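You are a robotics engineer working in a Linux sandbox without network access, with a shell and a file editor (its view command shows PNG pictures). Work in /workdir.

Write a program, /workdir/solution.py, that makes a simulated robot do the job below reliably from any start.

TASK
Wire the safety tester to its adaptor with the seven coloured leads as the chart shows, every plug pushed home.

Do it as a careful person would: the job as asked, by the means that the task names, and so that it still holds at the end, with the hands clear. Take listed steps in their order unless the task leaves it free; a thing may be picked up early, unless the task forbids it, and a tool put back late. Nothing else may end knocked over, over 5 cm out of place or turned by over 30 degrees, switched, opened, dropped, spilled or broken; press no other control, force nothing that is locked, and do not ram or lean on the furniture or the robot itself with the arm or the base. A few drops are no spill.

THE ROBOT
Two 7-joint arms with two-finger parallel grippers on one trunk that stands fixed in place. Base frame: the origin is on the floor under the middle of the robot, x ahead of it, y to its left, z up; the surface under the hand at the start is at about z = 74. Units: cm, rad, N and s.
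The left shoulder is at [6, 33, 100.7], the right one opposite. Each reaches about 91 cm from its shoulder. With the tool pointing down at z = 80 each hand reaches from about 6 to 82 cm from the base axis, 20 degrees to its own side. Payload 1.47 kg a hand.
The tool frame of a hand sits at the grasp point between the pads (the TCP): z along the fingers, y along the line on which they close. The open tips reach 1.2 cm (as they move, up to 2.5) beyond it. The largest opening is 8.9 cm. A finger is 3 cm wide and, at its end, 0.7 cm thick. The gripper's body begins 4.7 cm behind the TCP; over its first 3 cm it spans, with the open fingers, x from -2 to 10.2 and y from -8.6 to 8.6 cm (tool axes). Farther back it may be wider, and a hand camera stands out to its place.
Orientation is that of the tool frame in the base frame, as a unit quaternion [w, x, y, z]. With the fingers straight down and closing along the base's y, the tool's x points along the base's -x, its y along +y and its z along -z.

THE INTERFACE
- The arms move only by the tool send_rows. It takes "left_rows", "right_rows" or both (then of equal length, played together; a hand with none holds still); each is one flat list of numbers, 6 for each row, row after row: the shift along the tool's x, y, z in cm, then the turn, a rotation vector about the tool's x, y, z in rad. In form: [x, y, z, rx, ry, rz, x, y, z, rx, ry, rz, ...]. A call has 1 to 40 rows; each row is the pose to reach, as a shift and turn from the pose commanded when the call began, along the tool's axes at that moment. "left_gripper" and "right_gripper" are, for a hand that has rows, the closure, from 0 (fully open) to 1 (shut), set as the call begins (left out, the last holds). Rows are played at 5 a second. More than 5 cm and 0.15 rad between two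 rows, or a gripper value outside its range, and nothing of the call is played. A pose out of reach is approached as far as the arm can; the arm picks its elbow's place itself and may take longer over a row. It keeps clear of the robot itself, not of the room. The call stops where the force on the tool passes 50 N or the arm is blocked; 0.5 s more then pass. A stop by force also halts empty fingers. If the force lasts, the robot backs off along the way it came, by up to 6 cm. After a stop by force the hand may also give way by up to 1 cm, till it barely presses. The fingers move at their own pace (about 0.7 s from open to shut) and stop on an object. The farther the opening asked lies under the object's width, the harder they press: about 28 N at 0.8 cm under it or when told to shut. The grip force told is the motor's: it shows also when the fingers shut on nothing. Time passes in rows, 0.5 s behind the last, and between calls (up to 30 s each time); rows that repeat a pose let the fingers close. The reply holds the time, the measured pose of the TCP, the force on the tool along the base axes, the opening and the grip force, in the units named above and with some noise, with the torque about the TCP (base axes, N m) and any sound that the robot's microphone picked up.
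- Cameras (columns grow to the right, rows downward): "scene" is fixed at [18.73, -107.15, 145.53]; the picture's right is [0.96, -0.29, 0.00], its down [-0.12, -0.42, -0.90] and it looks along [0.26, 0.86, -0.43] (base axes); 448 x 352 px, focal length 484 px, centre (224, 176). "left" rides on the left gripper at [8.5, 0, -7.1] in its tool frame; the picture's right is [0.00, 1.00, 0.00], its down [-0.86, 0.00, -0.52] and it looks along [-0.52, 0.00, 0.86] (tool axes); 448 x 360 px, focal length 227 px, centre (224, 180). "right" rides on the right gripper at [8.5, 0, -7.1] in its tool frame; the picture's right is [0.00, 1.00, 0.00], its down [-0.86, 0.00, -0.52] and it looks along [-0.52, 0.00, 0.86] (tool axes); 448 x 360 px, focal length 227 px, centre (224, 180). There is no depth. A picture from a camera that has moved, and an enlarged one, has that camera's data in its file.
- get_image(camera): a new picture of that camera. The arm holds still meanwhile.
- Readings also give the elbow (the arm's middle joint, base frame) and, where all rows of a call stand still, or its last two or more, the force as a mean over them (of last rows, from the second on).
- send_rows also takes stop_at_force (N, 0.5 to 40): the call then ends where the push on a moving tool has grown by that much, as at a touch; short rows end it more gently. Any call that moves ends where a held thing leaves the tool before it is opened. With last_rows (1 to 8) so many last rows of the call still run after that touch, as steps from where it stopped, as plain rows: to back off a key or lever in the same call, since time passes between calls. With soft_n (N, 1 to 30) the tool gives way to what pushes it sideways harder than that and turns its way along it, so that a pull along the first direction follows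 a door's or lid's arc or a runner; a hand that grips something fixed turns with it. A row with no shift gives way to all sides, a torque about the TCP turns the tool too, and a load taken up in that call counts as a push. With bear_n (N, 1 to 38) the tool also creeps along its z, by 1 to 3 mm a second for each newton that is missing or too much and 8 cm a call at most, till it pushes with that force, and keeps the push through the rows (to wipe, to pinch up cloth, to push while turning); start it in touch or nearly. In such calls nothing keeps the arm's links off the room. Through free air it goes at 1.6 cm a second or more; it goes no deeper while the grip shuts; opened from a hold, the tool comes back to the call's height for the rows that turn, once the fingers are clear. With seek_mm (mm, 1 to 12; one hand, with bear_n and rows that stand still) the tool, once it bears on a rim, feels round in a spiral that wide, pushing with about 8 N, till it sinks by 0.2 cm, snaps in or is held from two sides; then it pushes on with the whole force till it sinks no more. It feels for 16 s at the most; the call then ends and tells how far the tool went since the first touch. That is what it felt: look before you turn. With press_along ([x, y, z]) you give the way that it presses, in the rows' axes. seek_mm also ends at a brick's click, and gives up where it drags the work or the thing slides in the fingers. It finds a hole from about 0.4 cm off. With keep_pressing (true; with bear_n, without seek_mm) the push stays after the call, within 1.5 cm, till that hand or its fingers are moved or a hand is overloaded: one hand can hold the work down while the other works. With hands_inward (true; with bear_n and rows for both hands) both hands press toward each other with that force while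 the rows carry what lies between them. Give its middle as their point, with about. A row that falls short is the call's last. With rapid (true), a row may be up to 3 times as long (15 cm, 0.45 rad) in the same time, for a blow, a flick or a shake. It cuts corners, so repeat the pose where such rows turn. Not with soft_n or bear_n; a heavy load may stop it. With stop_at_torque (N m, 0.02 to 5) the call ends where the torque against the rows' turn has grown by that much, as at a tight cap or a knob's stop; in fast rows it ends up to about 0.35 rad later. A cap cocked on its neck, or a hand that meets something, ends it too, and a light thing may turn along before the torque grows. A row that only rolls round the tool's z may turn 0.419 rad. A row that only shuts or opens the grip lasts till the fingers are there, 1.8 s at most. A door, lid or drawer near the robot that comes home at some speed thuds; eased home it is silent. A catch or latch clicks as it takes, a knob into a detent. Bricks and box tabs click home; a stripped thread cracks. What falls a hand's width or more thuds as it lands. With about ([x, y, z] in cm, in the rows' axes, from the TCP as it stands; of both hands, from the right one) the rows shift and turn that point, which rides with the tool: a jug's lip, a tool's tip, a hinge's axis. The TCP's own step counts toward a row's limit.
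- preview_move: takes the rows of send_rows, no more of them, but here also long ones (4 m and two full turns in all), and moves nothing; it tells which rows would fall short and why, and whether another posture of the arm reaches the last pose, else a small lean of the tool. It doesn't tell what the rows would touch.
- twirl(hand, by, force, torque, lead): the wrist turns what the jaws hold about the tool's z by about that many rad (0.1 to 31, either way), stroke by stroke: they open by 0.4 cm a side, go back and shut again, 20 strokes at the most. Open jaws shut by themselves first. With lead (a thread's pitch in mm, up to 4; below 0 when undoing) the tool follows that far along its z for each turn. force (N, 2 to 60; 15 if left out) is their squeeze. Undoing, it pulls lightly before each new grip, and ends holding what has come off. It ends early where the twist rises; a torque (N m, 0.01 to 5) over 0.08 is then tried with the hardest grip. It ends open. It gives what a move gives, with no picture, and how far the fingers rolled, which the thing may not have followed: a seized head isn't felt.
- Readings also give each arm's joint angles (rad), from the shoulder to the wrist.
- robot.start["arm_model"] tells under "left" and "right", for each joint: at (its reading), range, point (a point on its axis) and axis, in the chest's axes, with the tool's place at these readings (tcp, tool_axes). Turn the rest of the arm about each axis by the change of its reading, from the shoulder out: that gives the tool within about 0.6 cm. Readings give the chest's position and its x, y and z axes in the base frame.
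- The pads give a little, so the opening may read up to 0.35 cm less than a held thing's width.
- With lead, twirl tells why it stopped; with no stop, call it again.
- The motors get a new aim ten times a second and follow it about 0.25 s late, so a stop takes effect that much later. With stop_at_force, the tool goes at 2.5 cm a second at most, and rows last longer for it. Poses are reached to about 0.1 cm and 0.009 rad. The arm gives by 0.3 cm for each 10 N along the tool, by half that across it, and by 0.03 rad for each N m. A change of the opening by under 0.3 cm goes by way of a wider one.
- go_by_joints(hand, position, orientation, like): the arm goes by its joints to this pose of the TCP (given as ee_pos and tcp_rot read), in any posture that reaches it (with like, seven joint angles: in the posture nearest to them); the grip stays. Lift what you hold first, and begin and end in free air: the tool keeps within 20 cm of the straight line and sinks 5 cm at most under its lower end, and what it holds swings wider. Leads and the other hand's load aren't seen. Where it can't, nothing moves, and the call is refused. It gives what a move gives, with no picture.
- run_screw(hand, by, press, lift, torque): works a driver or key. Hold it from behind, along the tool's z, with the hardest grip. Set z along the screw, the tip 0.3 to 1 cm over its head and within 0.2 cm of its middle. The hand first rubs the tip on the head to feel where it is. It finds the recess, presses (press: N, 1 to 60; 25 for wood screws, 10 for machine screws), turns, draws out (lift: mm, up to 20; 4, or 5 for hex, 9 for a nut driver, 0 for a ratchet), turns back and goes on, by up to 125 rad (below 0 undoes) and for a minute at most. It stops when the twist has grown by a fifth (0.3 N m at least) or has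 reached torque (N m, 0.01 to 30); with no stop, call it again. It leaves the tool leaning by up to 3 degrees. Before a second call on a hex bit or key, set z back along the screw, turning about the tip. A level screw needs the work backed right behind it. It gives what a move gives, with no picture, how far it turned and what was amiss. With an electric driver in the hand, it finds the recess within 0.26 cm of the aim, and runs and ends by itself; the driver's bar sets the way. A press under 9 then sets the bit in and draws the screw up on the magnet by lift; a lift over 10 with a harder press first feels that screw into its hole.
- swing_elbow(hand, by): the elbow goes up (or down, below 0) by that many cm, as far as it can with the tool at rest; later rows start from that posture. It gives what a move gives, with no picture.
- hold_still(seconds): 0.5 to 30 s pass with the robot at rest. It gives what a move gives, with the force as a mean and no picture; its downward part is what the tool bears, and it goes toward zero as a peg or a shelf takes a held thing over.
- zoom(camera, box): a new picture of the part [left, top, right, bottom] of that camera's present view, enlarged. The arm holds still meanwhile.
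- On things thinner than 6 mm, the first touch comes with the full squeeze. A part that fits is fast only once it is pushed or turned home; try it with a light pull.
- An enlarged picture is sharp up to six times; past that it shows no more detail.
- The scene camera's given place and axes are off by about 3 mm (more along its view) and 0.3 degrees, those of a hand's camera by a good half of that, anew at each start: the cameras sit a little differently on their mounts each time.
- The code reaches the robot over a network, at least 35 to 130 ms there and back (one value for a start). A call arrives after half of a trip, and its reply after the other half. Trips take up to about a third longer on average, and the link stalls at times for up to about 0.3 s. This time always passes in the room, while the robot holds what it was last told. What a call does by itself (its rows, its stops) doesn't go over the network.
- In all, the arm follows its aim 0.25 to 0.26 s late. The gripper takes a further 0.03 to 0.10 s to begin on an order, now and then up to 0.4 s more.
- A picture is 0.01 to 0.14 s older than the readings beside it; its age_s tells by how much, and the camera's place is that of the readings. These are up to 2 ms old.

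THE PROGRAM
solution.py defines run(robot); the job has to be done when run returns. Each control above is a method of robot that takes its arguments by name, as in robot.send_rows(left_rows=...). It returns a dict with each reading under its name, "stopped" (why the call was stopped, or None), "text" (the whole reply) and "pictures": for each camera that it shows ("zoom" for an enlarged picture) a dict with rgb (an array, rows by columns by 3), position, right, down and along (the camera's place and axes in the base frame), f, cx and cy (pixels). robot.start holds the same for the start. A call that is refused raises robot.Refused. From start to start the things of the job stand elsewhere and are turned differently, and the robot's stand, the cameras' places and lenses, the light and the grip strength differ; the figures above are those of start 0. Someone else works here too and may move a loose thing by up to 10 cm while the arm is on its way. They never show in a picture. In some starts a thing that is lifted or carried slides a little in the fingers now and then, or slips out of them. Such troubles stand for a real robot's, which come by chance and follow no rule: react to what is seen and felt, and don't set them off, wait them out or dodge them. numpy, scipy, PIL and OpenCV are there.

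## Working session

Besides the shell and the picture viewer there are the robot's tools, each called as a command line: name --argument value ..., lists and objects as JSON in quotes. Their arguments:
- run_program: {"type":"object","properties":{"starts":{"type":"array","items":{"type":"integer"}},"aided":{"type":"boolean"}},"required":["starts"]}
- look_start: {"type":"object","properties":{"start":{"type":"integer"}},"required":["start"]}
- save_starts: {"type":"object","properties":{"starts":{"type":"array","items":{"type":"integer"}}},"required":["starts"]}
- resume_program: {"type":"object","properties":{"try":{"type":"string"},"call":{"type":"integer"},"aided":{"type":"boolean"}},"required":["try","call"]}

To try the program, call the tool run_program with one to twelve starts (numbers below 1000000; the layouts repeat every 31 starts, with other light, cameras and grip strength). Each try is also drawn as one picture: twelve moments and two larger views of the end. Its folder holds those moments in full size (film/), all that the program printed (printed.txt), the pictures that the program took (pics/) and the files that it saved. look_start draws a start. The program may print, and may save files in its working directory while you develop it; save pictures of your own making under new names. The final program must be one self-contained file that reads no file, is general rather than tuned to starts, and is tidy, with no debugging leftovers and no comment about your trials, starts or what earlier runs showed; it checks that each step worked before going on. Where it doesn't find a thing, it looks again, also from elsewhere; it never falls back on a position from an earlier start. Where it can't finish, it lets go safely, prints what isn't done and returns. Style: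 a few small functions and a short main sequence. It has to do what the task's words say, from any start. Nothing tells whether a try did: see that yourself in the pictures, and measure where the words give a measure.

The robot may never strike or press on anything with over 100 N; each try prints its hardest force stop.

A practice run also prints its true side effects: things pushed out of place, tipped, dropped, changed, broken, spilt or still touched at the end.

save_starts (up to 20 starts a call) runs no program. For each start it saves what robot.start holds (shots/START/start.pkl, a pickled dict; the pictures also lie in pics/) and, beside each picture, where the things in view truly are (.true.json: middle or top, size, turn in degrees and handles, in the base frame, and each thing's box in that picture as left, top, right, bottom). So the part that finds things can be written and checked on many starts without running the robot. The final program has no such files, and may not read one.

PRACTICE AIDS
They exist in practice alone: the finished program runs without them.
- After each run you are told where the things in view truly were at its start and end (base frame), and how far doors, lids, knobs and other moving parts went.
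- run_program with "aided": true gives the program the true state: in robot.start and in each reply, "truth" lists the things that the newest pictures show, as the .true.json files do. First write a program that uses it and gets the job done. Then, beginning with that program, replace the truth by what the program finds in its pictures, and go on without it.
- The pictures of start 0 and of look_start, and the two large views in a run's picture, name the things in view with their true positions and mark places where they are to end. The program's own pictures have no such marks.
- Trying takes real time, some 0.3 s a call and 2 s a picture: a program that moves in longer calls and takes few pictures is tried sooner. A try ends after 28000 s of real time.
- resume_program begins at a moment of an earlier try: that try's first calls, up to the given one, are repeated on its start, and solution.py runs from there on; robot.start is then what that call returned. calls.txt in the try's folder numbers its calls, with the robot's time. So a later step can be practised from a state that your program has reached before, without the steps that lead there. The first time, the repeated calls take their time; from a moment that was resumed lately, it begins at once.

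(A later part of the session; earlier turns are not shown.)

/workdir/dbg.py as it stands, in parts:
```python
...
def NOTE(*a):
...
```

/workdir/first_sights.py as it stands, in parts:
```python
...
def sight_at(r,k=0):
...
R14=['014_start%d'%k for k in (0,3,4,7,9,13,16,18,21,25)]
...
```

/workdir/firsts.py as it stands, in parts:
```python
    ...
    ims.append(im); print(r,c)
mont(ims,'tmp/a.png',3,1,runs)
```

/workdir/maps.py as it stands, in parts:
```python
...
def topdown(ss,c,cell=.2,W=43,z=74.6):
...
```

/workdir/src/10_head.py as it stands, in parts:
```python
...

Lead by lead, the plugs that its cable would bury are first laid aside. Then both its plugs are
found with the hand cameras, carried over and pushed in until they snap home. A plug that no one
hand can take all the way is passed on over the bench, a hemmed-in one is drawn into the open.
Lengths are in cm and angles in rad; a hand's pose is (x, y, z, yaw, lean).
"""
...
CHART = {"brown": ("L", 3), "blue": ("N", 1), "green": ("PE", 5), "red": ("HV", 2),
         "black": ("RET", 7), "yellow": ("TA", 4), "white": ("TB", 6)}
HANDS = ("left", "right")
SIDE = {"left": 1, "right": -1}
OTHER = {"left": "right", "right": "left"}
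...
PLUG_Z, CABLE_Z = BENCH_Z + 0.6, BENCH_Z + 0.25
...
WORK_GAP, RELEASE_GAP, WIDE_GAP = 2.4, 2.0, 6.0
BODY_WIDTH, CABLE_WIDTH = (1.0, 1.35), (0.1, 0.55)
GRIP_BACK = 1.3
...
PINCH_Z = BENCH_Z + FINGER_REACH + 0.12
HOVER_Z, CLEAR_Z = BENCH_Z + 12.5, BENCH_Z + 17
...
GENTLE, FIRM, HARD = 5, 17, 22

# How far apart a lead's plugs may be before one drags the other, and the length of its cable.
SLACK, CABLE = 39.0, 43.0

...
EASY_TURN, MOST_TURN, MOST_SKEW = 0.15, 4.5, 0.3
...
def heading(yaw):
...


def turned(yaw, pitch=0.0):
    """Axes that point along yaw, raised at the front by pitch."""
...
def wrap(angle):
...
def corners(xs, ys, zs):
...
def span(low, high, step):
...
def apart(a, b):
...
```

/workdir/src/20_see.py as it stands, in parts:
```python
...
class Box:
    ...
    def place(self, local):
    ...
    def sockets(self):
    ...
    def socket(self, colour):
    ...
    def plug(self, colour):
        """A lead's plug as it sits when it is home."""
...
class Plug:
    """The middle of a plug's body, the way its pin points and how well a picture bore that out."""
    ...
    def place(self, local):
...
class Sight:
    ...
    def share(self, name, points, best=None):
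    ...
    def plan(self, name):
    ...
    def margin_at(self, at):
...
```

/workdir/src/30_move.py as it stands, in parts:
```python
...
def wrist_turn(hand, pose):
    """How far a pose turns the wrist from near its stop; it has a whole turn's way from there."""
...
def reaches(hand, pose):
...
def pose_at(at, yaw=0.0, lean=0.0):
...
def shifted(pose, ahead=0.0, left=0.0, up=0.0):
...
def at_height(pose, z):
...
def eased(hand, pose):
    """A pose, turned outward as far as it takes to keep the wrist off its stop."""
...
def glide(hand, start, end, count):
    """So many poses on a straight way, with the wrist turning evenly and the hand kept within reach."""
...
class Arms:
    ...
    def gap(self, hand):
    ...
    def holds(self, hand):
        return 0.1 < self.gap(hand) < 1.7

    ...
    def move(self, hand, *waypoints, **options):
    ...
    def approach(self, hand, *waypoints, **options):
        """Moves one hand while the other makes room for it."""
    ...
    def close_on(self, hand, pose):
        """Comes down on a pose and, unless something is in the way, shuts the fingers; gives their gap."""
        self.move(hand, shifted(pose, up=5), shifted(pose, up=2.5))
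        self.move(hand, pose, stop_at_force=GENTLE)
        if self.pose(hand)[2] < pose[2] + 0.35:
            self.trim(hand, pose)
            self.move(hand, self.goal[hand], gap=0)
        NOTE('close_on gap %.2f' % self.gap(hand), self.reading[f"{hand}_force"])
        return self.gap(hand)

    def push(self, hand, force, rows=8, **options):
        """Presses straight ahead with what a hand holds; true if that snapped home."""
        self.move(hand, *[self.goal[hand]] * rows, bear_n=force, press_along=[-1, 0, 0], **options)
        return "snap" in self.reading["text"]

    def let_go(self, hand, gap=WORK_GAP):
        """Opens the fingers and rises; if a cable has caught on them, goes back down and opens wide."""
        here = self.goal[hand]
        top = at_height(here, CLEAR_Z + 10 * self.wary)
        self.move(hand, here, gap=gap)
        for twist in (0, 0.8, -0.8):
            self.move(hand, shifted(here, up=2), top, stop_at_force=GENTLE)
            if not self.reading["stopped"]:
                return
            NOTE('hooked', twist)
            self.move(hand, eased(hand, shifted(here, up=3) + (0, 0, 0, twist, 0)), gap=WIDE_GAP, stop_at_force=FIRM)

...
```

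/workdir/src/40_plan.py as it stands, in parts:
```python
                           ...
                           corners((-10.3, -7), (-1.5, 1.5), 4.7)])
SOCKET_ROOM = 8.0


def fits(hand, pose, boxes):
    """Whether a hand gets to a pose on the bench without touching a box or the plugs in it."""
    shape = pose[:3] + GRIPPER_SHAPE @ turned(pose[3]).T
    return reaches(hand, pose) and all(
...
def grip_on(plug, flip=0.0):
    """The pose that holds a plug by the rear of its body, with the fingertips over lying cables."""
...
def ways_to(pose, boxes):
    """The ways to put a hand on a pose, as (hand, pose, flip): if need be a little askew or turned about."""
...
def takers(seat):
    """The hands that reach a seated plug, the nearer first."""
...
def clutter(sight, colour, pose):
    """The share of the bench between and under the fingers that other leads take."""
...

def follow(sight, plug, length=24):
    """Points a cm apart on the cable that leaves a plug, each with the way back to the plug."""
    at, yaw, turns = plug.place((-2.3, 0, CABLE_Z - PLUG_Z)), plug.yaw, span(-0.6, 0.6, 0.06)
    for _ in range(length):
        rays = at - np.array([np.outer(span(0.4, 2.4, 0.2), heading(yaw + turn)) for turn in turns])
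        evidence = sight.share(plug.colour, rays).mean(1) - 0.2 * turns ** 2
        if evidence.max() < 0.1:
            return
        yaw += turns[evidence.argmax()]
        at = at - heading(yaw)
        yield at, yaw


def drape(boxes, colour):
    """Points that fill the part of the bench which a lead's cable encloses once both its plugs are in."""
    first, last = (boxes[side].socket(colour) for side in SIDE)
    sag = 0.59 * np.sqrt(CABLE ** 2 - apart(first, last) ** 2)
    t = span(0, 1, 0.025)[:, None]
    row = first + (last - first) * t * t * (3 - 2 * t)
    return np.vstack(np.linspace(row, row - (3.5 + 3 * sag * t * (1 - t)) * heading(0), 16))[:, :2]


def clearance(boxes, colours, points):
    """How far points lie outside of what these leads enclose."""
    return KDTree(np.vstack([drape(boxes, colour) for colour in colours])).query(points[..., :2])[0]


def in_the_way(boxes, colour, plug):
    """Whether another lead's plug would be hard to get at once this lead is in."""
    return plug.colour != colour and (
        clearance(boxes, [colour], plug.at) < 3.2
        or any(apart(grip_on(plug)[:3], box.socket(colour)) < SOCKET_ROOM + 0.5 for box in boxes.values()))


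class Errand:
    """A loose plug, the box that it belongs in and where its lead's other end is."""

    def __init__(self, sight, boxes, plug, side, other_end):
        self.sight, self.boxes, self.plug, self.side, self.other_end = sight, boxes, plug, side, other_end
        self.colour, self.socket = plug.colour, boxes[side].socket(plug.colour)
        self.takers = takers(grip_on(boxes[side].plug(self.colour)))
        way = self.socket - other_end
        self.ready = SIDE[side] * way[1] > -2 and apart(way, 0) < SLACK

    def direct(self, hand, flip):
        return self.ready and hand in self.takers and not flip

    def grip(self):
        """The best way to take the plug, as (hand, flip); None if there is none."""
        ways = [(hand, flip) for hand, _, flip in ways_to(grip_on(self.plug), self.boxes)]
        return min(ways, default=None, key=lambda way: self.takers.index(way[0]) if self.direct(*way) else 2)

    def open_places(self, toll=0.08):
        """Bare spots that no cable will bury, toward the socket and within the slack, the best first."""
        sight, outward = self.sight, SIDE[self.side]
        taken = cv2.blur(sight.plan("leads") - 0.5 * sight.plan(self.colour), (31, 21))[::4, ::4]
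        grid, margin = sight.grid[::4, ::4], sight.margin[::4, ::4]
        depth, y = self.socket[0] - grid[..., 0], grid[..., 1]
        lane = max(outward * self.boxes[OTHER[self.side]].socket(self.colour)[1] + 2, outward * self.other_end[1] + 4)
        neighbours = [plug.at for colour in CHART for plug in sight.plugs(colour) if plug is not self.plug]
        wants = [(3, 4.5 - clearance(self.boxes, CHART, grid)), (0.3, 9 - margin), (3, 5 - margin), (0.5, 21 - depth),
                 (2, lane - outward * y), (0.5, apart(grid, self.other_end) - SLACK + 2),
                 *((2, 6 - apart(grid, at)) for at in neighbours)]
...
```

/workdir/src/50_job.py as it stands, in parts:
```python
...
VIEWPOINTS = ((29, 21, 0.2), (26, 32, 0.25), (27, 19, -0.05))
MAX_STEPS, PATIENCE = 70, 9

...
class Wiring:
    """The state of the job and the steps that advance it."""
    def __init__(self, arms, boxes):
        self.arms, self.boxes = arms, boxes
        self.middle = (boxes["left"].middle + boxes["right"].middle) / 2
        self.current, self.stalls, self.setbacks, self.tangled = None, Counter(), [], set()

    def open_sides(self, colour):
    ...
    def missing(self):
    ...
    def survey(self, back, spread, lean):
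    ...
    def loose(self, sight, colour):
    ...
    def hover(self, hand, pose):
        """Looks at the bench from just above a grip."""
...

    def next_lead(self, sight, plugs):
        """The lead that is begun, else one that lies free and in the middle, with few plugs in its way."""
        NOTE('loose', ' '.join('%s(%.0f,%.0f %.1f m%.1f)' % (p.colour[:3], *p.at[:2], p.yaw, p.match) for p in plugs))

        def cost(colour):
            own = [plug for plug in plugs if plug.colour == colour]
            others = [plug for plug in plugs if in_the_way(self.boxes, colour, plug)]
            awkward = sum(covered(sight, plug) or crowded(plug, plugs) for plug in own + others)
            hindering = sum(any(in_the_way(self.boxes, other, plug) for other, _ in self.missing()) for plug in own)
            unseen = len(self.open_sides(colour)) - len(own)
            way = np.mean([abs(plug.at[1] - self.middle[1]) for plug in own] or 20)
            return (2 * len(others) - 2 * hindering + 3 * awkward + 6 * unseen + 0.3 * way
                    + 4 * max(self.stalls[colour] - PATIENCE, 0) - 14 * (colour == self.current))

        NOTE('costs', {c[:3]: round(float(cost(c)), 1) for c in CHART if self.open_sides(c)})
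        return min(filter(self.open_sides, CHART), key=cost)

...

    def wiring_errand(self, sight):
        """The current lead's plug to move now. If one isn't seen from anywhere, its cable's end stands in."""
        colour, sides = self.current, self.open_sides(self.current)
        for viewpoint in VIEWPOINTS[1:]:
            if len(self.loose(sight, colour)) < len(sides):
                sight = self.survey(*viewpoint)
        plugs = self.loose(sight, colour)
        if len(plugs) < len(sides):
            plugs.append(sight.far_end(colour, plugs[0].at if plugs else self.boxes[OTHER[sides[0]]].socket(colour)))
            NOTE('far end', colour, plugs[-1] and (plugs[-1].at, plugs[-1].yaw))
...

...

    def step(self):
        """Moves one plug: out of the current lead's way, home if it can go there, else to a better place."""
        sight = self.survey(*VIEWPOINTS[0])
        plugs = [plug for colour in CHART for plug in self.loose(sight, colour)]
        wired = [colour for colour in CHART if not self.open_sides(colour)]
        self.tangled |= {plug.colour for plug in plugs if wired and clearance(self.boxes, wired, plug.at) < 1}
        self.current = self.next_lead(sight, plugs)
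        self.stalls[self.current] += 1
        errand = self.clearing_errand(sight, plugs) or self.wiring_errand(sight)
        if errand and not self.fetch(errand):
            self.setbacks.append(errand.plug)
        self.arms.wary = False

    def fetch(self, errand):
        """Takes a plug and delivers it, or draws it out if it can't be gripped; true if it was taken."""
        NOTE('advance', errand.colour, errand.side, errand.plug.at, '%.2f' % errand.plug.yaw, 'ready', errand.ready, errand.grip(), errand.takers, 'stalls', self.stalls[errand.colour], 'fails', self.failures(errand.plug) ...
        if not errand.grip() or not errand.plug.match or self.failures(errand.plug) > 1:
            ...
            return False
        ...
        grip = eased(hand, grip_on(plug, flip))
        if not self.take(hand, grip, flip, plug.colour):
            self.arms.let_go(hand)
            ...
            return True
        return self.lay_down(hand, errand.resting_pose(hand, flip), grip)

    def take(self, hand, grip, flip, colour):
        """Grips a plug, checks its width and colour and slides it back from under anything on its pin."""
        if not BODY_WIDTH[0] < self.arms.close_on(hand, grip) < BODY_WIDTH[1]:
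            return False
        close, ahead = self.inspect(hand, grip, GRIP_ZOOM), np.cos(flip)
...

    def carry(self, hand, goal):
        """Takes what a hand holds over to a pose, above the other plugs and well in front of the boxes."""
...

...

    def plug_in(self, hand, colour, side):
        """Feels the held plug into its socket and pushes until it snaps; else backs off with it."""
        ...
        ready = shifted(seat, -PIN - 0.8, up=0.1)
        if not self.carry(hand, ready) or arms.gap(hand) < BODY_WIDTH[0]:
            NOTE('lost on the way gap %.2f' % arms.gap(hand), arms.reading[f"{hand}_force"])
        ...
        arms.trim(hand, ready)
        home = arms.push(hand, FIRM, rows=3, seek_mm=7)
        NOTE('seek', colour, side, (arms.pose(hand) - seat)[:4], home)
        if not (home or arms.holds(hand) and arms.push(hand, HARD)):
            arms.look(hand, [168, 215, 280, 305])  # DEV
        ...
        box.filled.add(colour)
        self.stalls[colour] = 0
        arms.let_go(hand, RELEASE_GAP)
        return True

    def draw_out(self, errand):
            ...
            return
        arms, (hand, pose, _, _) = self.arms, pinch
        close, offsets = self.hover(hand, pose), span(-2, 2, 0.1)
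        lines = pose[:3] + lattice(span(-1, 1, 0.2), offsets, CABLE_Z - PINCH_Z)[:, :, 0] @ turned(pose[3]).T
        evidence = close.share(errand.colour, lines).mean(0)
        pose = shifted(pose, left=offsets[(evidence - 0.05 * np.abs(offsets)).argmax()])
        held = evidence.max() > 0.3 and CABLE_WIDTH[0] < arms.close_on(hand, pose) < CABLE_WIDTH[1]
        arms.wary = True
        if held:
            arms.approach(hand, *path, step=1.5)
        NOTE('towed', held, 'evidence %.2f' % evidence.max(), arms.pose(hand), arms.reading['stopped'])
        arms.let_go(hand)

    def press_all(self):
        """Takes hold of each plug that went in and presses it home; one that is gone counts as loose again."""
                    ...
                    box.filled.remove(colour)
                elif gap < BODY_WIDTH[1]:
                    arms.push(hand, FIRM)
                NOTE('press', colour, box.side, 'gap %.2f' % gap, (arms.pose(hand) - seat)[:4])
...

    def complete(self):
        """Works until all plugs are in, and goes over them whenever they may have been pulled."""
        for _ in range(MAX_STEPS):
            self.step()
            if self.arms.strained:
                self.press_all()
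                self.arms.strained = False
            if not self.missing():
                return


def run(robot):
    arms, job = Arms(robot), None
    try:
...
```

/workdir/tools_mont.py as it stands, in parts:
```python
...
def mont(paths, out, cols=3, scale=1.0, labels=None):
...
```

```bash
cd /workdir && cp -r src src_v3 && python3 - <<'E'
import re
def sub(f,a,b,n=1):
    s=open(f).read(); assert s.count(a)>=1,(f,a); open(f,'w').write(s.replace(a,b) if n==0 else s.replace(a,b,n))
def between(f,a,b,new):
    s=open(f).read(); i=s.index(a); j=s.index(b,i) if b else len(s); open(f,'w').write(s[:i]+new+s[j:])

H,M,P,J='src/10_head.py','src/30_move.py','src/40_plan.py','src/50_job.py'
between(H,'Lead by lead, the plugs','Lengths are in cm','''The leads lie in a row and are wired from the inside of that row outward. Plugs that an earlier
lead's cable would bury are first swung aside. Each plug is found with the hand cameras, carried
over and pushed in until it snaps home. One that no single hand can take all the way is passed on
over the bench, a hemmed-in one is drawn into the open. At the end every plug is pressed once more.
''')
sub(H,'BODY_WIDTH, CABLE_WIDTH = (1.0, 1.35), (0.1, 0.55)','BODY_WIDTH, BODY_DIAGONAL, CABLE_WIDTH = (1.0, 1.35), 1.8, (0.1, 0.55)')
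sub(H,'''# How far apart a lead's plugs may be before one drags the other, and the length of its cable.
SLACK, CABLE = 39.0, 43.0''','''# A cable's length, how far apart its plugs may be before one drags the other, and how far behind
# a plug it stays put when the plug is swung.
CABLE, SLACK, LEG = 43.0, 39.0, 17.0''')

sub(M,'return 0.1 < self.gap(hand) < 1.7','return CABLE_WIDTH[0] < self.gap(hand) < BODY_DIAGONAL')
sub(M,'''        self.move(hand, pose, stop_at_force=GENTLE)
        if self.pose(hand)[2] < pose[2] + 0.35:''','''        if self.move(hand, pose, stop_at_force=GENTLE) or self.pose(hand)[2] < pose[2] + 0.35:''')
between(M,'    def push(','    def let_go','''    def feel_in(self, hand):
        """Feels what a hand holds into the hole straight ahead; true if it snapped home."""
        self.move(hand, *[self.goal[hand]] * 3, bear_n=FIRM, press_along=[-1, 0, 0], seek_mm=7)
        return "snap" in self.reading["text"]

    def press(self, hand, force):
        """Pushes straight ahead with what a hand holds until it goes no farther; true if it snapped home."""
        self.move(hand, shifted(self.goal[hand], 1.05), step=0.15, stop_at_force=force)
        return "snap" in self.reading["text"]

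''')
sub(M,'''        here = self.goal[hand]
        top = at_height(here, CLEAR_Z + 10 * self.wary)
''','''        here = self.goal[hand]
        top, self.wary = at_height(here, CLEAR_Z + 10 * self.wary), False
''')

between(P,'def follow(','def drape(','''def follow(sight, plug, length=24):
    """Points a cm apart on a plug's cable, each with the way back and for how many cm it was only guessed."""
    at, yaw, turns, guessed = plug.place((-2.3, 0, CABLE_Z - PLUG_Z)), plug.yaw, span(-0.6, 0.6, 0.06), 0
    for _ in range(length):
        rays = at - np.array([np.outer(span(0.4, 2.4, 0.2), heading(yaw + turn)) for turn in turns])
        evidence = sight.share(plug.colour, rays).mean(1) - 0.2 * turns ** 2
        guessed += evidence.max() < 0.1
        yaw += turns[evidence.argmax()]
        at = at - heading(yaw)
        yield at, yaw, guessed


def pinch_near(sight, colour, hand, pose, boxes):
    """The pose near a given one that has a cable, and no other, along the fingers; None if there is none."""
    def score(offset):
        near = shifted(pose, *offset[:2]) + (0, 0, 0, offset[2], 0)
        line = near[:3] + corners(span(-1.2, 1.2, 0.2), 0, CABLE_Z - PINCH_Z) @ turned(near[3]).T
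        return sight.share(colour, line).mean() - 3 * clutter(sight, colour, near) - 0.05 * np.linalg.norm(offset), near

    scored = map(score, corners((-1.5, 0, 1.5), span(-2.7, 2.7, 0.18), span(-0.6, 0.6, 0.3)))
    return next((near for value, near in sorted(scored, key=lambda pair: -pair[0])
                 if value > 0.15 and fits(hand, near, boxes)), None)


''')
between(P,'def clearance(',None,'''def clearance(boxes, colours, points):
    """How far points lie from what these leads enclose, and from the room a hand needs at their sockets."""
    clear = np.full(points.shape[:-1], np.inf)
    for colour in colours:
        clear = np.min([clear, KDTree(drape(boxes, colour)).query(points[..., :2])[0],
                        *(apart(points, box.socket(colour)) - 5 for box in boxes.values())], 0)
    return clear


def inside_out(row):
    """Every order that begins anywhere in a row and goes on with the next one to either side."""
    if len(row) == 1:
        return [row]
    return [order + row[:1] for order in inside_out(row[1:])] + [order + row[-1:] for order in inside_out(row[:-1])]


def wiring_order(boxes, plugs):
    """The order of the leads that takes the least swinging aside, and to which side each gives way."""
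    middle = np.mean([box.middle[1] for box in boxes.values()])
    lane = {colour: np.mean([plug.place((-LEG / 2, 0, 0))[1] - middle for plug in plugs if plug.colour == colour]
                            or np.inf) for colour in CHART}
    buries = {colour: [plug for plug in plugs if clearance(boxes, [colour], plug.at) < TOO_NEAR] for colour in CHART}

    def sides(order):
        return {colour: 1 if lane[colour] > lane[order[0]] else -1 for colour in order}

    def effort(order):
        swung = {plug.colour for place, colour in enumerate(order) for plug in buries[colour]
                 if plug.colour in order[place + 1:]}
        return (sum(max(40 - sides(order)[colour] * lane[colour], 10) for colour in swung)
                + 0.1 * sum(abs(lane[colour]) for colour in order[:2]))

    order = min(inside_out(sorted(CHART, key=lane.get)), key=effort)
    return order, sides(order)


class Errand:
    """A loose plug with the box that it belongs in, its lead's other end and the leads that go in before.

    With a side to give way to (1 or -1), the plug is to be swung out of their way rather than put in.
    """

    def __init__(self, sight, boxes, plug, side, other_end, earlier, away=0):
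        self.sight, self.boxes, self.plug, self.side = sight, boxes, plug, side
        self.colour, self.other_end, self.earlier, self.away = plug.colour, other_end, earlier, away
        self.socket, self.anchor = boxes[side].socket(plug.colour), plug.place((-LEG, 0, 0))
        self.takers = HANDS if away else takers(grip_on(boxes[side].plug(self.colour)))
        way = self.socket - other_end
        self.ready = not away and SIDE[side] * way[1] > -2 and apart(way, 0) < SLACK

    def direct(self, hand, flip):
        return self.ready and hand in self.takers and not flip

    def grip(self):
        """The best way to take the plug, as (hand, flip); None if there is none."""
        ways = [(hand, flip) for hand, _, flip in ways_to(grip_on(self.plug), self.boxes)]
        return min(ways, default=None, key=lambda way: self.takers.index(way[0]) if self.direct(*way) else 2)

    def course(self, points):
        """The way from the cable's anchor to points."""
        return np.arctan2(points[..., 1] - self.anchor[1], points[..., 0] - self.anchor[0])

    def open_places(self, toll, neatness):
        """Bare spots that no earlier lead will bury, the best first; neat ones leave the cable stretched."""
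        sight, outward = self.sight, SIDE[self.side]
        taken = cv2.blur(sight.plan("leads") - 0.7 * sight.plan(self.colour), (31, 21))[::4, ::4]
        grid, margin = sight.grid[::4, ::4], sight.margin[::4, ::4]
        depth, y, leg = self.socket[0] - grid[..., 0], grid[..., 1], apart(grid, self.anchor)
        neighbours = [plug.at for colour in CHART for plug in sight.plugs(colour) if plug is not self.plug]
        wants = [(3, ROOMY + OUTER * (outward == self.away) - clearance(self.boxes, self.earlier, grid)),
                 (0.3, 9 - margin), (3, 5 - margin), (0.5, 12 - depth), (2, outward * (self.other_end[1] - y) + 3),
                 (0.5, apart(grid, self.other_end) - SLACK + 2), (0.6 * neatness, LEG - 1 - leg),
                 (0.2 * neatness, leg - LEG - 1), *((2, 5.5 - apart(grid, at)) for at in neighbours)]
        if self.away:
            wants += [(1, self.away * (self.plug.at[1] - y)),
                      (15 * neatness, outward * wrap(self.course(self.other_end) - self.course(grid)) + 0.2)]
        else:
            wants += [(2, outward * (self.boxes[OTHER[self.side]].socket(self.colour)[1] - y) + 2)]
        cost = 20 * taken + toll * apart(grid, self.plug.at) + sum(weight * np.maximum(lack, 0) for weight, lack in wants)
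        return grid.reshape(-1, 3)[np.argsort(cost, axis=None)[:1500]]

    def resting_pose(self, hand, flip):
        """Where a hand lays the plug down so that it can be taken to its socket from there."""
        laid = (Plug(self.colour, at, np.clip(self.course(at), -most, most))
                for at in self.open_places(0.12, 1) for most in (1.3, 1.0, 0.7, 0.4, 0))
        return next((grip_on(plug, flip) for plug in laid if fits(hand, grip_on(plug, flip), self.boxes)
                     and wrist_turn(hand, grip_on(plug, flip)) > EASY_TURN
                     and any(reaches(taker, shifted(grip_on(plug), 3)) for taker in self.takers)), None)

    def pinches(self, wish):
        """Free stretches of the cable about that far behind the plug, as (hand, pose, flip, length)."""
        options = []
        for length, (at, yaw, guessed) in enumerate(follow(self.sight, self.plug), 3):
            pose = pose_at((*at[:2], PINCH_Z), yaw)
            cost = (60 * clutter(self.sight, self.colour, pose) + 0.2 * abs(length - wish) + 4 * guessed
                    + 3 * max(3 - self.sight.margin_at(at), 0))
            options += [(cost + 0.3 * way[2], *way, length) for way in ways_to(pose, self.boxes)]
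        return [option[1:] for option in sorted(options, key=lambda option: option[0])]

    def tow(self, hand, pinch, flip, length):
        """The way of a hand that trails the plug to a bare spot on that length of its cable."""
        start = eased(hand, shifted(pinch, -3 * np.cos(flip), up=2.5))
        for at in self.open_places(0.15, 0):
            way = self.plug.at - at
            laid = Plug(self.colour, at, np.arctan2(way[1], way[0]))
            end = pose_at(laid.place((-length, 0, start[2] - PLUG_Z)), laid.yaw + flip)
            if apart(way, 0) < (6 if self.plug.match else 12) or self.sight.margin_at(end) < 3:
                continue
            path = glide(hand, start, end, 6)
            if (abs(path[-1, 3] - path[0, 3]) < 2.5 and all(fits(hand, pose, self.boxes) for pose in (*path, end))
                    and ways_to(grip_on(laid), self.boxes)):
                return [start, shifted(end, up=-1)]
        return None
''')
sub(P,'SOCKET_ROOM = 8.0\n','''SOCKET_ROOM = 8.0

# How near to a wired lead a loose plug may not stay, how far from it that plug is laid, and how
# much farther the outer one of a pair.
TOO_NEAR, ROOMY, OUTER = 3.5, 5.0, 4.5
''')

sub(J,'MAX_STEPS, PATIENCE = 70, 9','MAX_STEPS, MAX_SWINGS, PATIENCE = 80, 6, 9')
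sub(J,'''        self.current, self.stalls, self.setbacks, self.tangled = None, Counter(), [], set()
''','''        self.order, self.away = [], {}
        self.swings, self.stalls, self.setbacks, self.tangled = Counter(), Counter(), [], set()
''')
between(J,'    def next_lead(','    def wiring_errand','''    def wired(self):
        return [colour for colour in CHART if not self.open_sides(colour)]

    def queue(self):
        return list(filter(self.open_sides, self.order))

    def ahead_of(self, colour):
        return self.queue()[:self.queue().index(colour)]

    def errands(self, sight, colour, plugs, away=0):
        """Allots a lead's loose plugs to the boxes, the one farther left to the tester."""
        ends = dict(zip(self.open_sides(colour), sorted(plugs, key=lambda plug: -plug.at[1])))
        places = {side: ends[side].at if side in ends else self.boxes[side].socket(colour) for side in SIDE}
        earlier = self.wired() + self.ahead_of(colour)
        return [Errand(sight, self.boxes, plug, side, places[OTHER[side]], earlier, away) for side, plug in ends.items()]

    def clearing_errand(self, sight):
        """The outermost plug that has to be swung aside for a lead that goes in before its own, if any."""
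        for colour in self.queue()[::-1]:
            away = self.away[colour]
            errands = self.errands(sight, colour, self.loose(sight, colour), away)[::away]
            rooms = [clearance(self.boxes, self.ahead_of(colour), errand.plug.at) for errand in errands]
            if min(rooms, default=np.inf) < TOO_NEAR and self.swings[colour] < MAX_SWINGS:
                self.swings[colour] += 1
                return errands[0] if rooms[0] < TOO_NEAR + OUTER else errands[-1]
        return None

''')
between(J,'    def wiring_errand','        for viewpoint in','''    def wiring_errand(self, sight):
        """The next lead's plug to move now. If one isn't seen from anywhere, its cable's end stands in."""
        colour = self.queue()[0]
        sides = self.open_sides(colour)
        self.stalls[colour] += 1
''')
between(J,'    def step(self)','    def fetch(','''    def step(self):
        """Moves one plug: out of an earlier lead's way, home if it can go there, else to a better place."""
        sight = self.survey(*VIEWPOINTS[0])
        plugs = [plug for colour in CHART for plug in self.loose(sight, colour)]
        NOTE('loose', ' '.join('%s(%.0f,%.0f %.1f m%.1f)' % (p.colour[:3], *p.at[:2], p.yaw, p.match) for p in plugs))
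        if not self.order:
            self.order, self.away = wiring_order(self.boxes, plugs)
            NOTE('order', self.order, self.away)
        self.order.sort(key=lambda colour: self.stalls[colour] // PATIENCE)
        self.tangled |= {plug.colour for plug in plugs if clearance(self.boxes, self.wired(), plug.at) < 1}
        errand = self.clearing_errand(sight) or self.wiring_errand(sight)
        if errand and not self.fetch(errand):
            self.setbacks.append(errand.plug)

''')
sub(J,"'for', self.current,","'for', self.queue()[0],")
sub(J,'''        if not self.take(hand, grip, flip, plug.colour):''','''        if not self.take(hand, grip, flip, plug.colour, alone=clutter(close, plug.colour, grip) < 0.01):''')
sub(J,'return self.lay_down(hand, errand.resting_pose(hand, flip), grip)','return self.lay_down(hand, errand.resting_pose(hand, flip), grip, flip)')
sub(J,'''    def take(self, hand, grip, flip, colour):
        """Grips a plug, checks its width and colour and slides it back from under anything on its pin."""
        if not BODY_WIDTH[0] < self.arms.close_on(hand, grip) < BODY_WIDTH[1]:
''','''    def take(self, hand, grip, flip, colour, alone):
        """Grips a plug, checks its width and colour and slides it back from under anything on its pin.

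        A plug may be held across its edges, but only where it lies alone can that be told from a caught cable.
        """
        if not BODY_WIDTH[0] < self.arms.close_on(hand, grip) < (BODY_DIAGONAL if alone else BODY_WIDTH[1]):
''')
between(J,'    def carry(','    def plug_in(','''    def carry(self, hand, goal, height, run_in=0.0):
        """Takes what a hand holds over to a pose, above the other plugs and well in front of the boxes."""
        here, lane = self.arms.goal[hand], self.middle[0] - 10
        over = [eased(hand, pose_at((min(pose[0], lane), pose[1], height), pose[3]))
                for pose in (here, shifted(goal, -run_in))]
        return self.arms.approach(hand, at_height(here, height - 4), *over, shifted(goal, up=1.5), goal, step=3.2)

    def lay_down(self, hand, pose, origin, flip):
        """Lays the held plug at a pose, trailing its cable; if that won't let it get there, back where it was."""
        arms, run_in = self.arms, 4 * np.cos(flip)
        laid = pose is not None and arms.holds(hand) and self.carry(hand, shifted(pose, up=0.2), HOVER_Z, run_in)
        if not laid and arms.holds(hand):
            self.carry(hand, shifted(origin, up=0.2), HOVER_Z, run_in)
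        NOTE('lay_down', pose, 'gap %.2f' % arms.gap(hand), laid)
        arms.let_go(hand)
        return laid

''')
sub(J,'self.carry(hand, ready) or','self.carry(hand, ready, CLEAR_Z) or')
sub(J,'home = arms.push(hand, FIRM, rows=3, seek_mm=7)','home = arms.feel_in(hand)')
sub(J,'arms.push(hand, HARD)','arms.press(hand, HARD)')
sub(J,'        self.stalls[colour] = 0\n','        self.stalls[colour] -= self.stalls[colour] % PATIENCE\n')
between(J,'        arms, (hand, pose, _, _) = pinch' if False else '        arms, (hand, pose, _, _) = self.arms, pinch','    def press_all','''        arms, (hand, pose, _, _) = self.arms, pinch
        pose = pinch_near(self.hover(hand, pose), errand.colour, hand, pose, self.boxes)
        held = pose is not None and CABLE_WIDTH[0] < arms.close_on(hand, pose) < CABLE_WIDTH[1]
        arms.wary = True
        if held:
            arms.approach(hand, *path, step=1.5)
        NOTE('towed', held, 'evidence %.2f' % (pose is not None), arms.pose(hand), arms.reading['stopped'])
        arms.let_go(hand)

''')
sub(J,'''                elif gap < BODY_WIDTH[1]:
                    arms.push(hand, FIRM)''','''                elif arms.holds(hand):
                    arms.press(hand, FIRM)''')
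between(J,'    def complete(','def run(','''    def complete(self):
        """Works until all plugs are in; goes over them then, and whenever one may have been pulled."""
        for _ in range(MAX_STEPS):
            if self.missing() and not self.arms.strained:
                self.step()
                continue
            self.arms.strained = False
            self.press_all()
            if not (self.missing() or self.arms.strained):
                return


''')
E
sh build.sh && cat > simB.py <<'E'
"""Offline: the order and the swing targets on first surveys, drawn on the map."""
from first_sights import *
class A: pass
ims=[]
for r in R14:
    b,c,s,ss=sight_at(r); w=Wiring(A(),b); P=[p for col in CHART for p in w.loose(s,col)]
    t=time.time(); w.order,w.away=wiring_order(b,P); print(r,[o[:3]+'+-'[w.away[o]<0] for o in w.order],'%.1fs'%(time.time()-t))
    cell=.17; W=48; im=topdown(ss,c,cell,W=W).copy()
    def px(p): return (int((c[1]+W-p[1])/cell),int((c[0]+6-p[0])/cell))
    for k in range(16):
        e=w.clearing_errand(s)
        if not e: break
        g=e.grip()
        pose=g and e.resting_pose(*g)
        if pose is None: print('   none',e.colour,g); w.swings[e.colour]=9; continue
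        yaw=pose[3]-g[1]; at=pose[:3]+1.3*heading(yaw); at[2]=PLUG_Z
        col=PAL[e.colour]
        cv2.line(im,px(e.anchor),px(at-2*heading(yaw)),col,1,cv2.LINE_AA); cv2.line(im,px(at-1.4*heading(yaw)),px(at+1.4*heading(yaw)),(255,0,255),7); cv2.line(im,px(at-1.4*heading(yaw)),px(at+1.4*heading(yaw)),col,4)
        cv2.putText(im,str(k),px(at+3*heading(yaw)),0,.4,(255,0,255))
        e.plug.at,e.plug.yaw=at,yaw
    ims.append(im)
mont(ims,'tmp/a.png',3,1,R14)
E
python3 simB.py
```

```text
014_start0 ['whi-', 'gre+', 'bla+', 'bro-', 'yel-', 'red-', 'blu-'] 0.1s
014_start3 ['bro-', 'yel-', 'whi+', 'gre+', 'bla+', 'red-', 'blu-'] 0.1s
014_start4 ['whi-', 'gre+', 'bla+', 'bro-', 'yel-', 'red-', 'blu-'] 0.1s
   none brown None
014_start7 ['bro-', 'yel-', 'red-', 'whi+', 'gre+', 'bla+', 'blu-'] 0.1s
014_start9 ['bro-', 'yel-', 'red-', 'whi+', 'gre+', 'bla+', 'blu-'] 0.1s
014_start13 ['bro-', 'yel-', 'red-', 'whi+', 'gre+', 'bla+', 'blu-'] 0.1s
014_start16 ['bro-', 'yel-', 'red-', 'whi+', 'gre+', 'bla+', 'blu-'] 0.1s
014_start18 ['bro-', 'red-', 'whi+', 'gre+', 'bla+', 'yel-', 'blu-'] 0.1s
   none black None
014_start21 ['bro-', 'yel-', 'red-', 'whi+', 'gre+', 'bla+', 'blu-'] 0.1s
014_start25 ['whi-', 'bro-', 'yel-', 'red-', 'blu-', 'bla+', 'gre+'] 0.1s
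```

View /workdir/tmp/a.png

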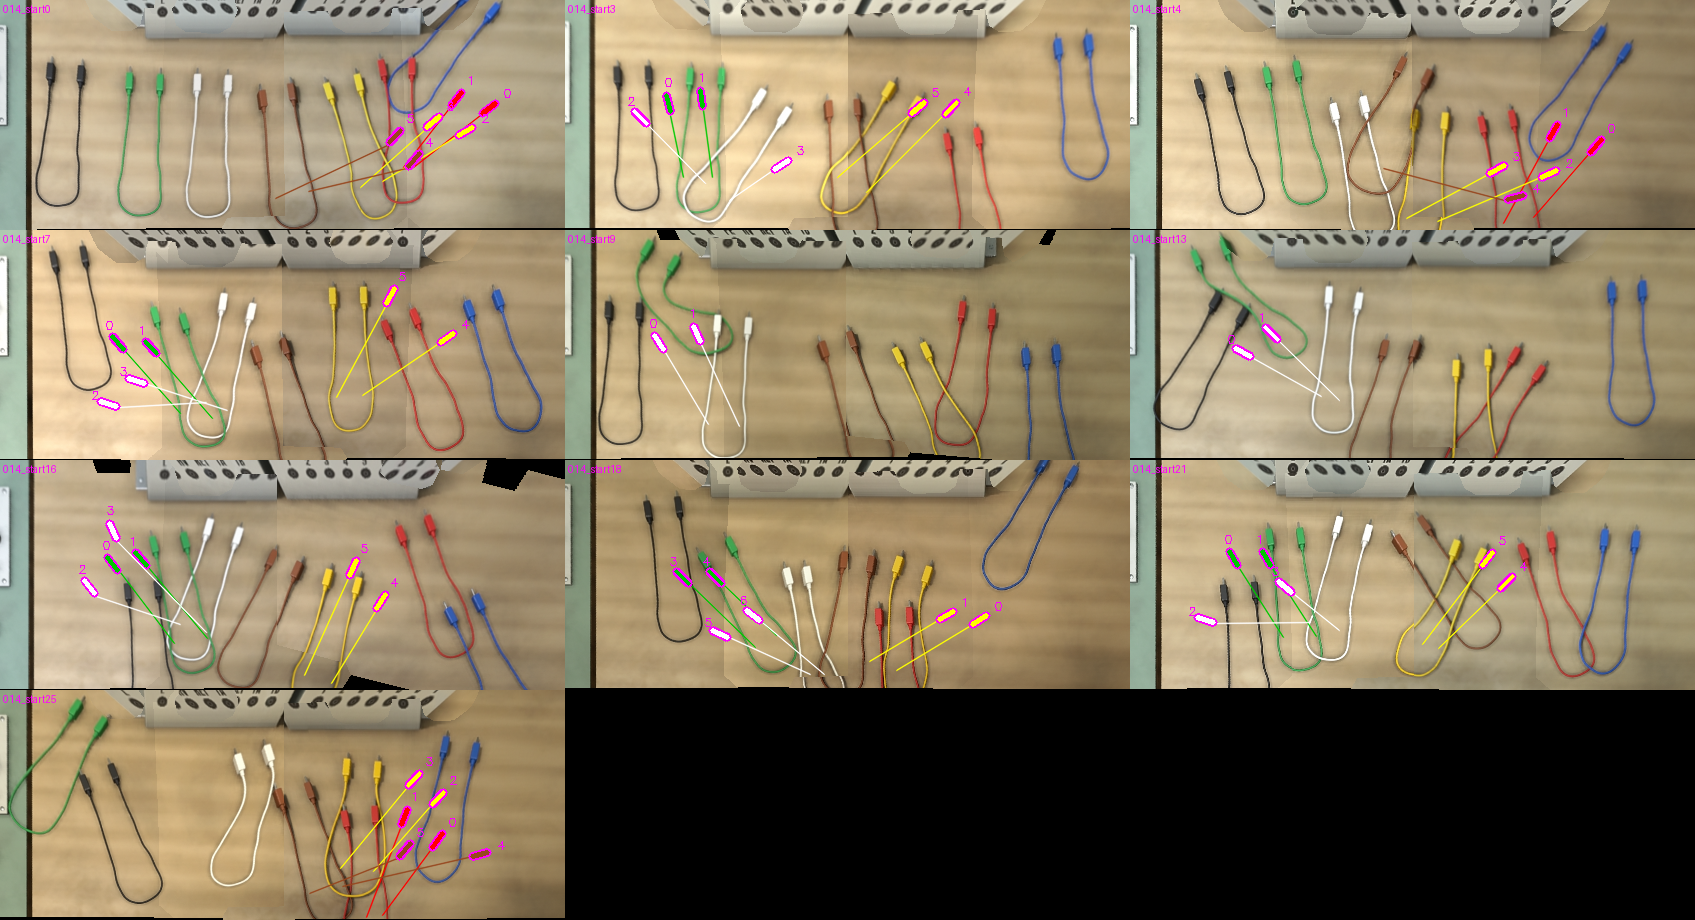

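```bash
cd /workdir && cat > ed.py <<'E'
H,S,M,P,J='src/10_head.py','src/20_see.py','src/30_move.py','src/40_plan.py','src/50_job.py'
def sub(f,a,b):
    s=open(f).read(); assert s.count(a)==1,(f,a,s.count(a)); open(f,'w').write(s.replace(a,b))
def between(f,a,b,new):
    s=open(f).read(); i=s.index(a); j=s.index(b,i) if b else len(s); open(f,'w').write(s[:i]+new+s[j:])
E
python3 - <<'E'
from ed import *
between(P,'''        return (sum(max(40 - sides''','''    order = min(inside_out''','''        loads = [sum(max(40 - away * lane[colour], 10) for colour in swung if sides(order)[colour] == away)
                 for away in (1, -1)]
        return np.linalg.norm(loads) + 0.1 * sum(abs(lane[colour]) for colour in order[:2])

''')
E
sh build.sh && python3 simB.py && python3 fake.py runs/014_start13 1.2 6 && grep '#' tmp/fake/log.txt | cut -c1-200 | head -40
```

```text
014_start0 ['bro-', 'whi+', 'gre+', 'bla+', 'yel-', 'red-', 'blu-'] 0.1s
014_start3 ['bro-', 'yel-', 'whi+', 'gre+', 'bla+', 'red-', 'blu-'] 0.1s
014_start4 ['bro-', 'yel-', 'whi+', 'gre+', 'bla+', 'red-', 'blu-'] 0.1s
014_start7 ['bro-', 'yel-', 'red-', 'whi+', 'gre+', 'bla+', 'blu-'] 0.1s
014_start9 ['bro-', 'yel-', 'red-', 'whi+', 'gre+', 'bla+', 'blu-'] 0.1s
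014_start13 ['bro-', 'yel-', 'red-', 'whi+', 'gre+', 'bla+', 'blu-'] 0.1s
014_start16 ['bro-', 'yel-', 'red-', 'whi+', 'gre+', 'bla+', 'blu-'] 0.1s
014_start18 ['bro-', 'red-', 'whi+', 'gre+', 'bla+', 'yel-', 'blu-'] 0.1s
   none black None
014_start21 ['bro-', 'yel-', 'red-', 'whi+', 'gre+', 'bla+', 'blu-'] 0.1s
014_start25 ['bro-', 'whi+', 'yel-', 'red-', 'blu-', 'bla+', 'gre+'] 0.1s
Not plugged in: brown at the tester, brown at the adaptor, blue at the tester, blue at the adaptor, green at the tester, green at the adaptor, red at the tester, red at the adaptor, black at the tester, black at the adaptor, yellow at the tester, yellow at the adaptor, white at the tester, white at the adaptor
   # loose bro(56,5 -0.2 m0.8) bro(55,-0 -0.3 m0.8) red(51,-21 -0.6 m0.9) red(54,-17 -0.5 m0.8) yel(54,-13 0.0 m0.9) yel(52,-7 -0.0 m0.9) whi(64,10 -0.0 m0.7) whi(65,15 0.1 m0.7)
   # order ['brown', 'yellow', 'red', 'white', 'blue', 'green', 'black'] {'brown': -1, 'yellow': -1, 'red': -1, 'white': 1, 'blue': 1, 'green': 1, 'black': 1}
   # advance white left [64.92 14.68 74.6 ] 0.06 ready False None ('left', 'right') stalls 0 fails 0 for brown tangled False
   # draw_out white 8 ('left', array([59.62, 14.48, 76.62,  0.  ,  0.  ]), 0, 5) [40.41 17.33 78.12 -0.11  0.  ]
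   # close_on gap 1.20 [-0.2, 0.7, 0.1]
   # towed False evidence 1.00 [59.62 14.48 76.62  0.   -0.  ] None
   # loose bro(56,5 -0.2 m0.8) bro(55,-0 -0.3 m0.8) red(51,-21 -0.6 m0.9) red(54,-17 -0.5 m0.8) yel(54,-13 0.0 m0.9) yel(52,-7 -0.0 m0.9) whi(64,10 -0.0 m0.7) whi(65,15 0.1 m0.7)
   # advance white left [64.92 14.68 74.6 ] 0.06 ready False None ('left', 'right') stalls 0 fails 1 for brown tangled False
   # draw_out white 8 ('left', array([59.62, 14.48, 76.62,  0.  ,  0.  ]), 0, 5) [40.41 17.33 78.12 -0.11  0.  ]
   # close_on gap 1.20 [-0.2, 0.7, 0.1]
   # towed False evidence 1.00 [59.62 14.48 76.62  0.   -0.  ] None
   # loose bro(56,5 -0.2 m0.8) bro(55,-0 -0.3 m0.8) red(51,-21 -0.6 m0.9) red(54,-17 -0.5 m0.8) yel(54,-13 0.0 m0.9) yel(52,-7 -0.0 m0.9) whi(64,10 -0.0 m0.7) whi(65,15 0.1 m0.7)
   # advance white left [64.92 14.68 74.6 ] 0.06 ready False None ('left', 'right') stalls 0 fails 2 for brown tangled False
   # draw_out white 8 ('left', array([59.62, 14.48, 76.62,  0.  ,  0.  ]), 0, 5) [40.41 17.33 78.12 -0.11  0.  ]
   # close_on gap 1.20 [-0.2, 0.7, 0.1]
   # towed False evidence 1.00 [59.62 14.48 76.62  0.   -0.  ] None
   # loose bro(56,5 -0.2 m0.8) bro(55,-0 -0.3 m0.8) red(51,-21 -0.6 m0.9) red(54,-17 -0.5 m0.8) yel(54,-13 0.0 m0.9) yel(52,-7 -0.0 m0.9) whi(64,10 -0.0 m0.7)
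   # advance white left [63.84  9.63 74.6 ] -0.04 ready False ('left', 0) ('left', 'right') stalls 0 fails 0 for brown tangled False
   # close [63.89  9.53 74.6 ] -0.06 m0.84 clutter 0.058 covered False crowded False
   # close_on gap 1.20 [-0.2, 0.7, 0.1]
   # held own 0.96
   # lay_down [46.63 18.74 76.9   1.3   0.  ] gap 1.20 True
   # loose bro(56,5 -0.2 m0.8) bro(55,-0 -0.3 m0.8) red(51,-21 -0.6 m0.9) red(54,-17 -0.5 m0.8) yel(54,-13 0.0 m0.9) yel(52,-7 -0.0 m0.9) whi(64,10 -0.0 m0.7)
   # advance white left [63.84  9.63 74.6 ] -0.04 ready False ('left', 0) ('left', 'right') stalls 0 fails 0 for brown tangled False
   # close [63.89  9.53 74.6 ] -0.06 m0.84 clutter 0.058 covered False crowded False
   # close_on gap 1.20 [-0.2, 0.7, 0.1]
   # held own 0.96
   # lay_down [46.63 18.74 76.9   1.3   0.  ] gap 1.20 True
   # loose bro(56,5 -0.2 m0.8) bro(55,-0 -0.3 m0.8) red(51,-21 -0.6 m0.9) red(54,-17 -0.5 m0.8) yel(54,-13 0.0 m0.9) yel(52,-7 -0.0 m0.9) whi(64,10 -0.0 m0.7)
   # advance white left [63.84  9.63 74.6 ] -0.04 ready False ('left', 0) ('left', 'right') stalls 0 fails 0 for brown tangled False
   # close [63.89  9.53 74.6 ] -0.06 m0.84 clutter 0.058 covered False crowded False
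   # close_on gap 1.20 [-0.2, 0.7, 0.1]
   # held own 0.96
   # lay_down [46.63 18.74 76.9   1.3   0.  ] gap 1.20 True
```

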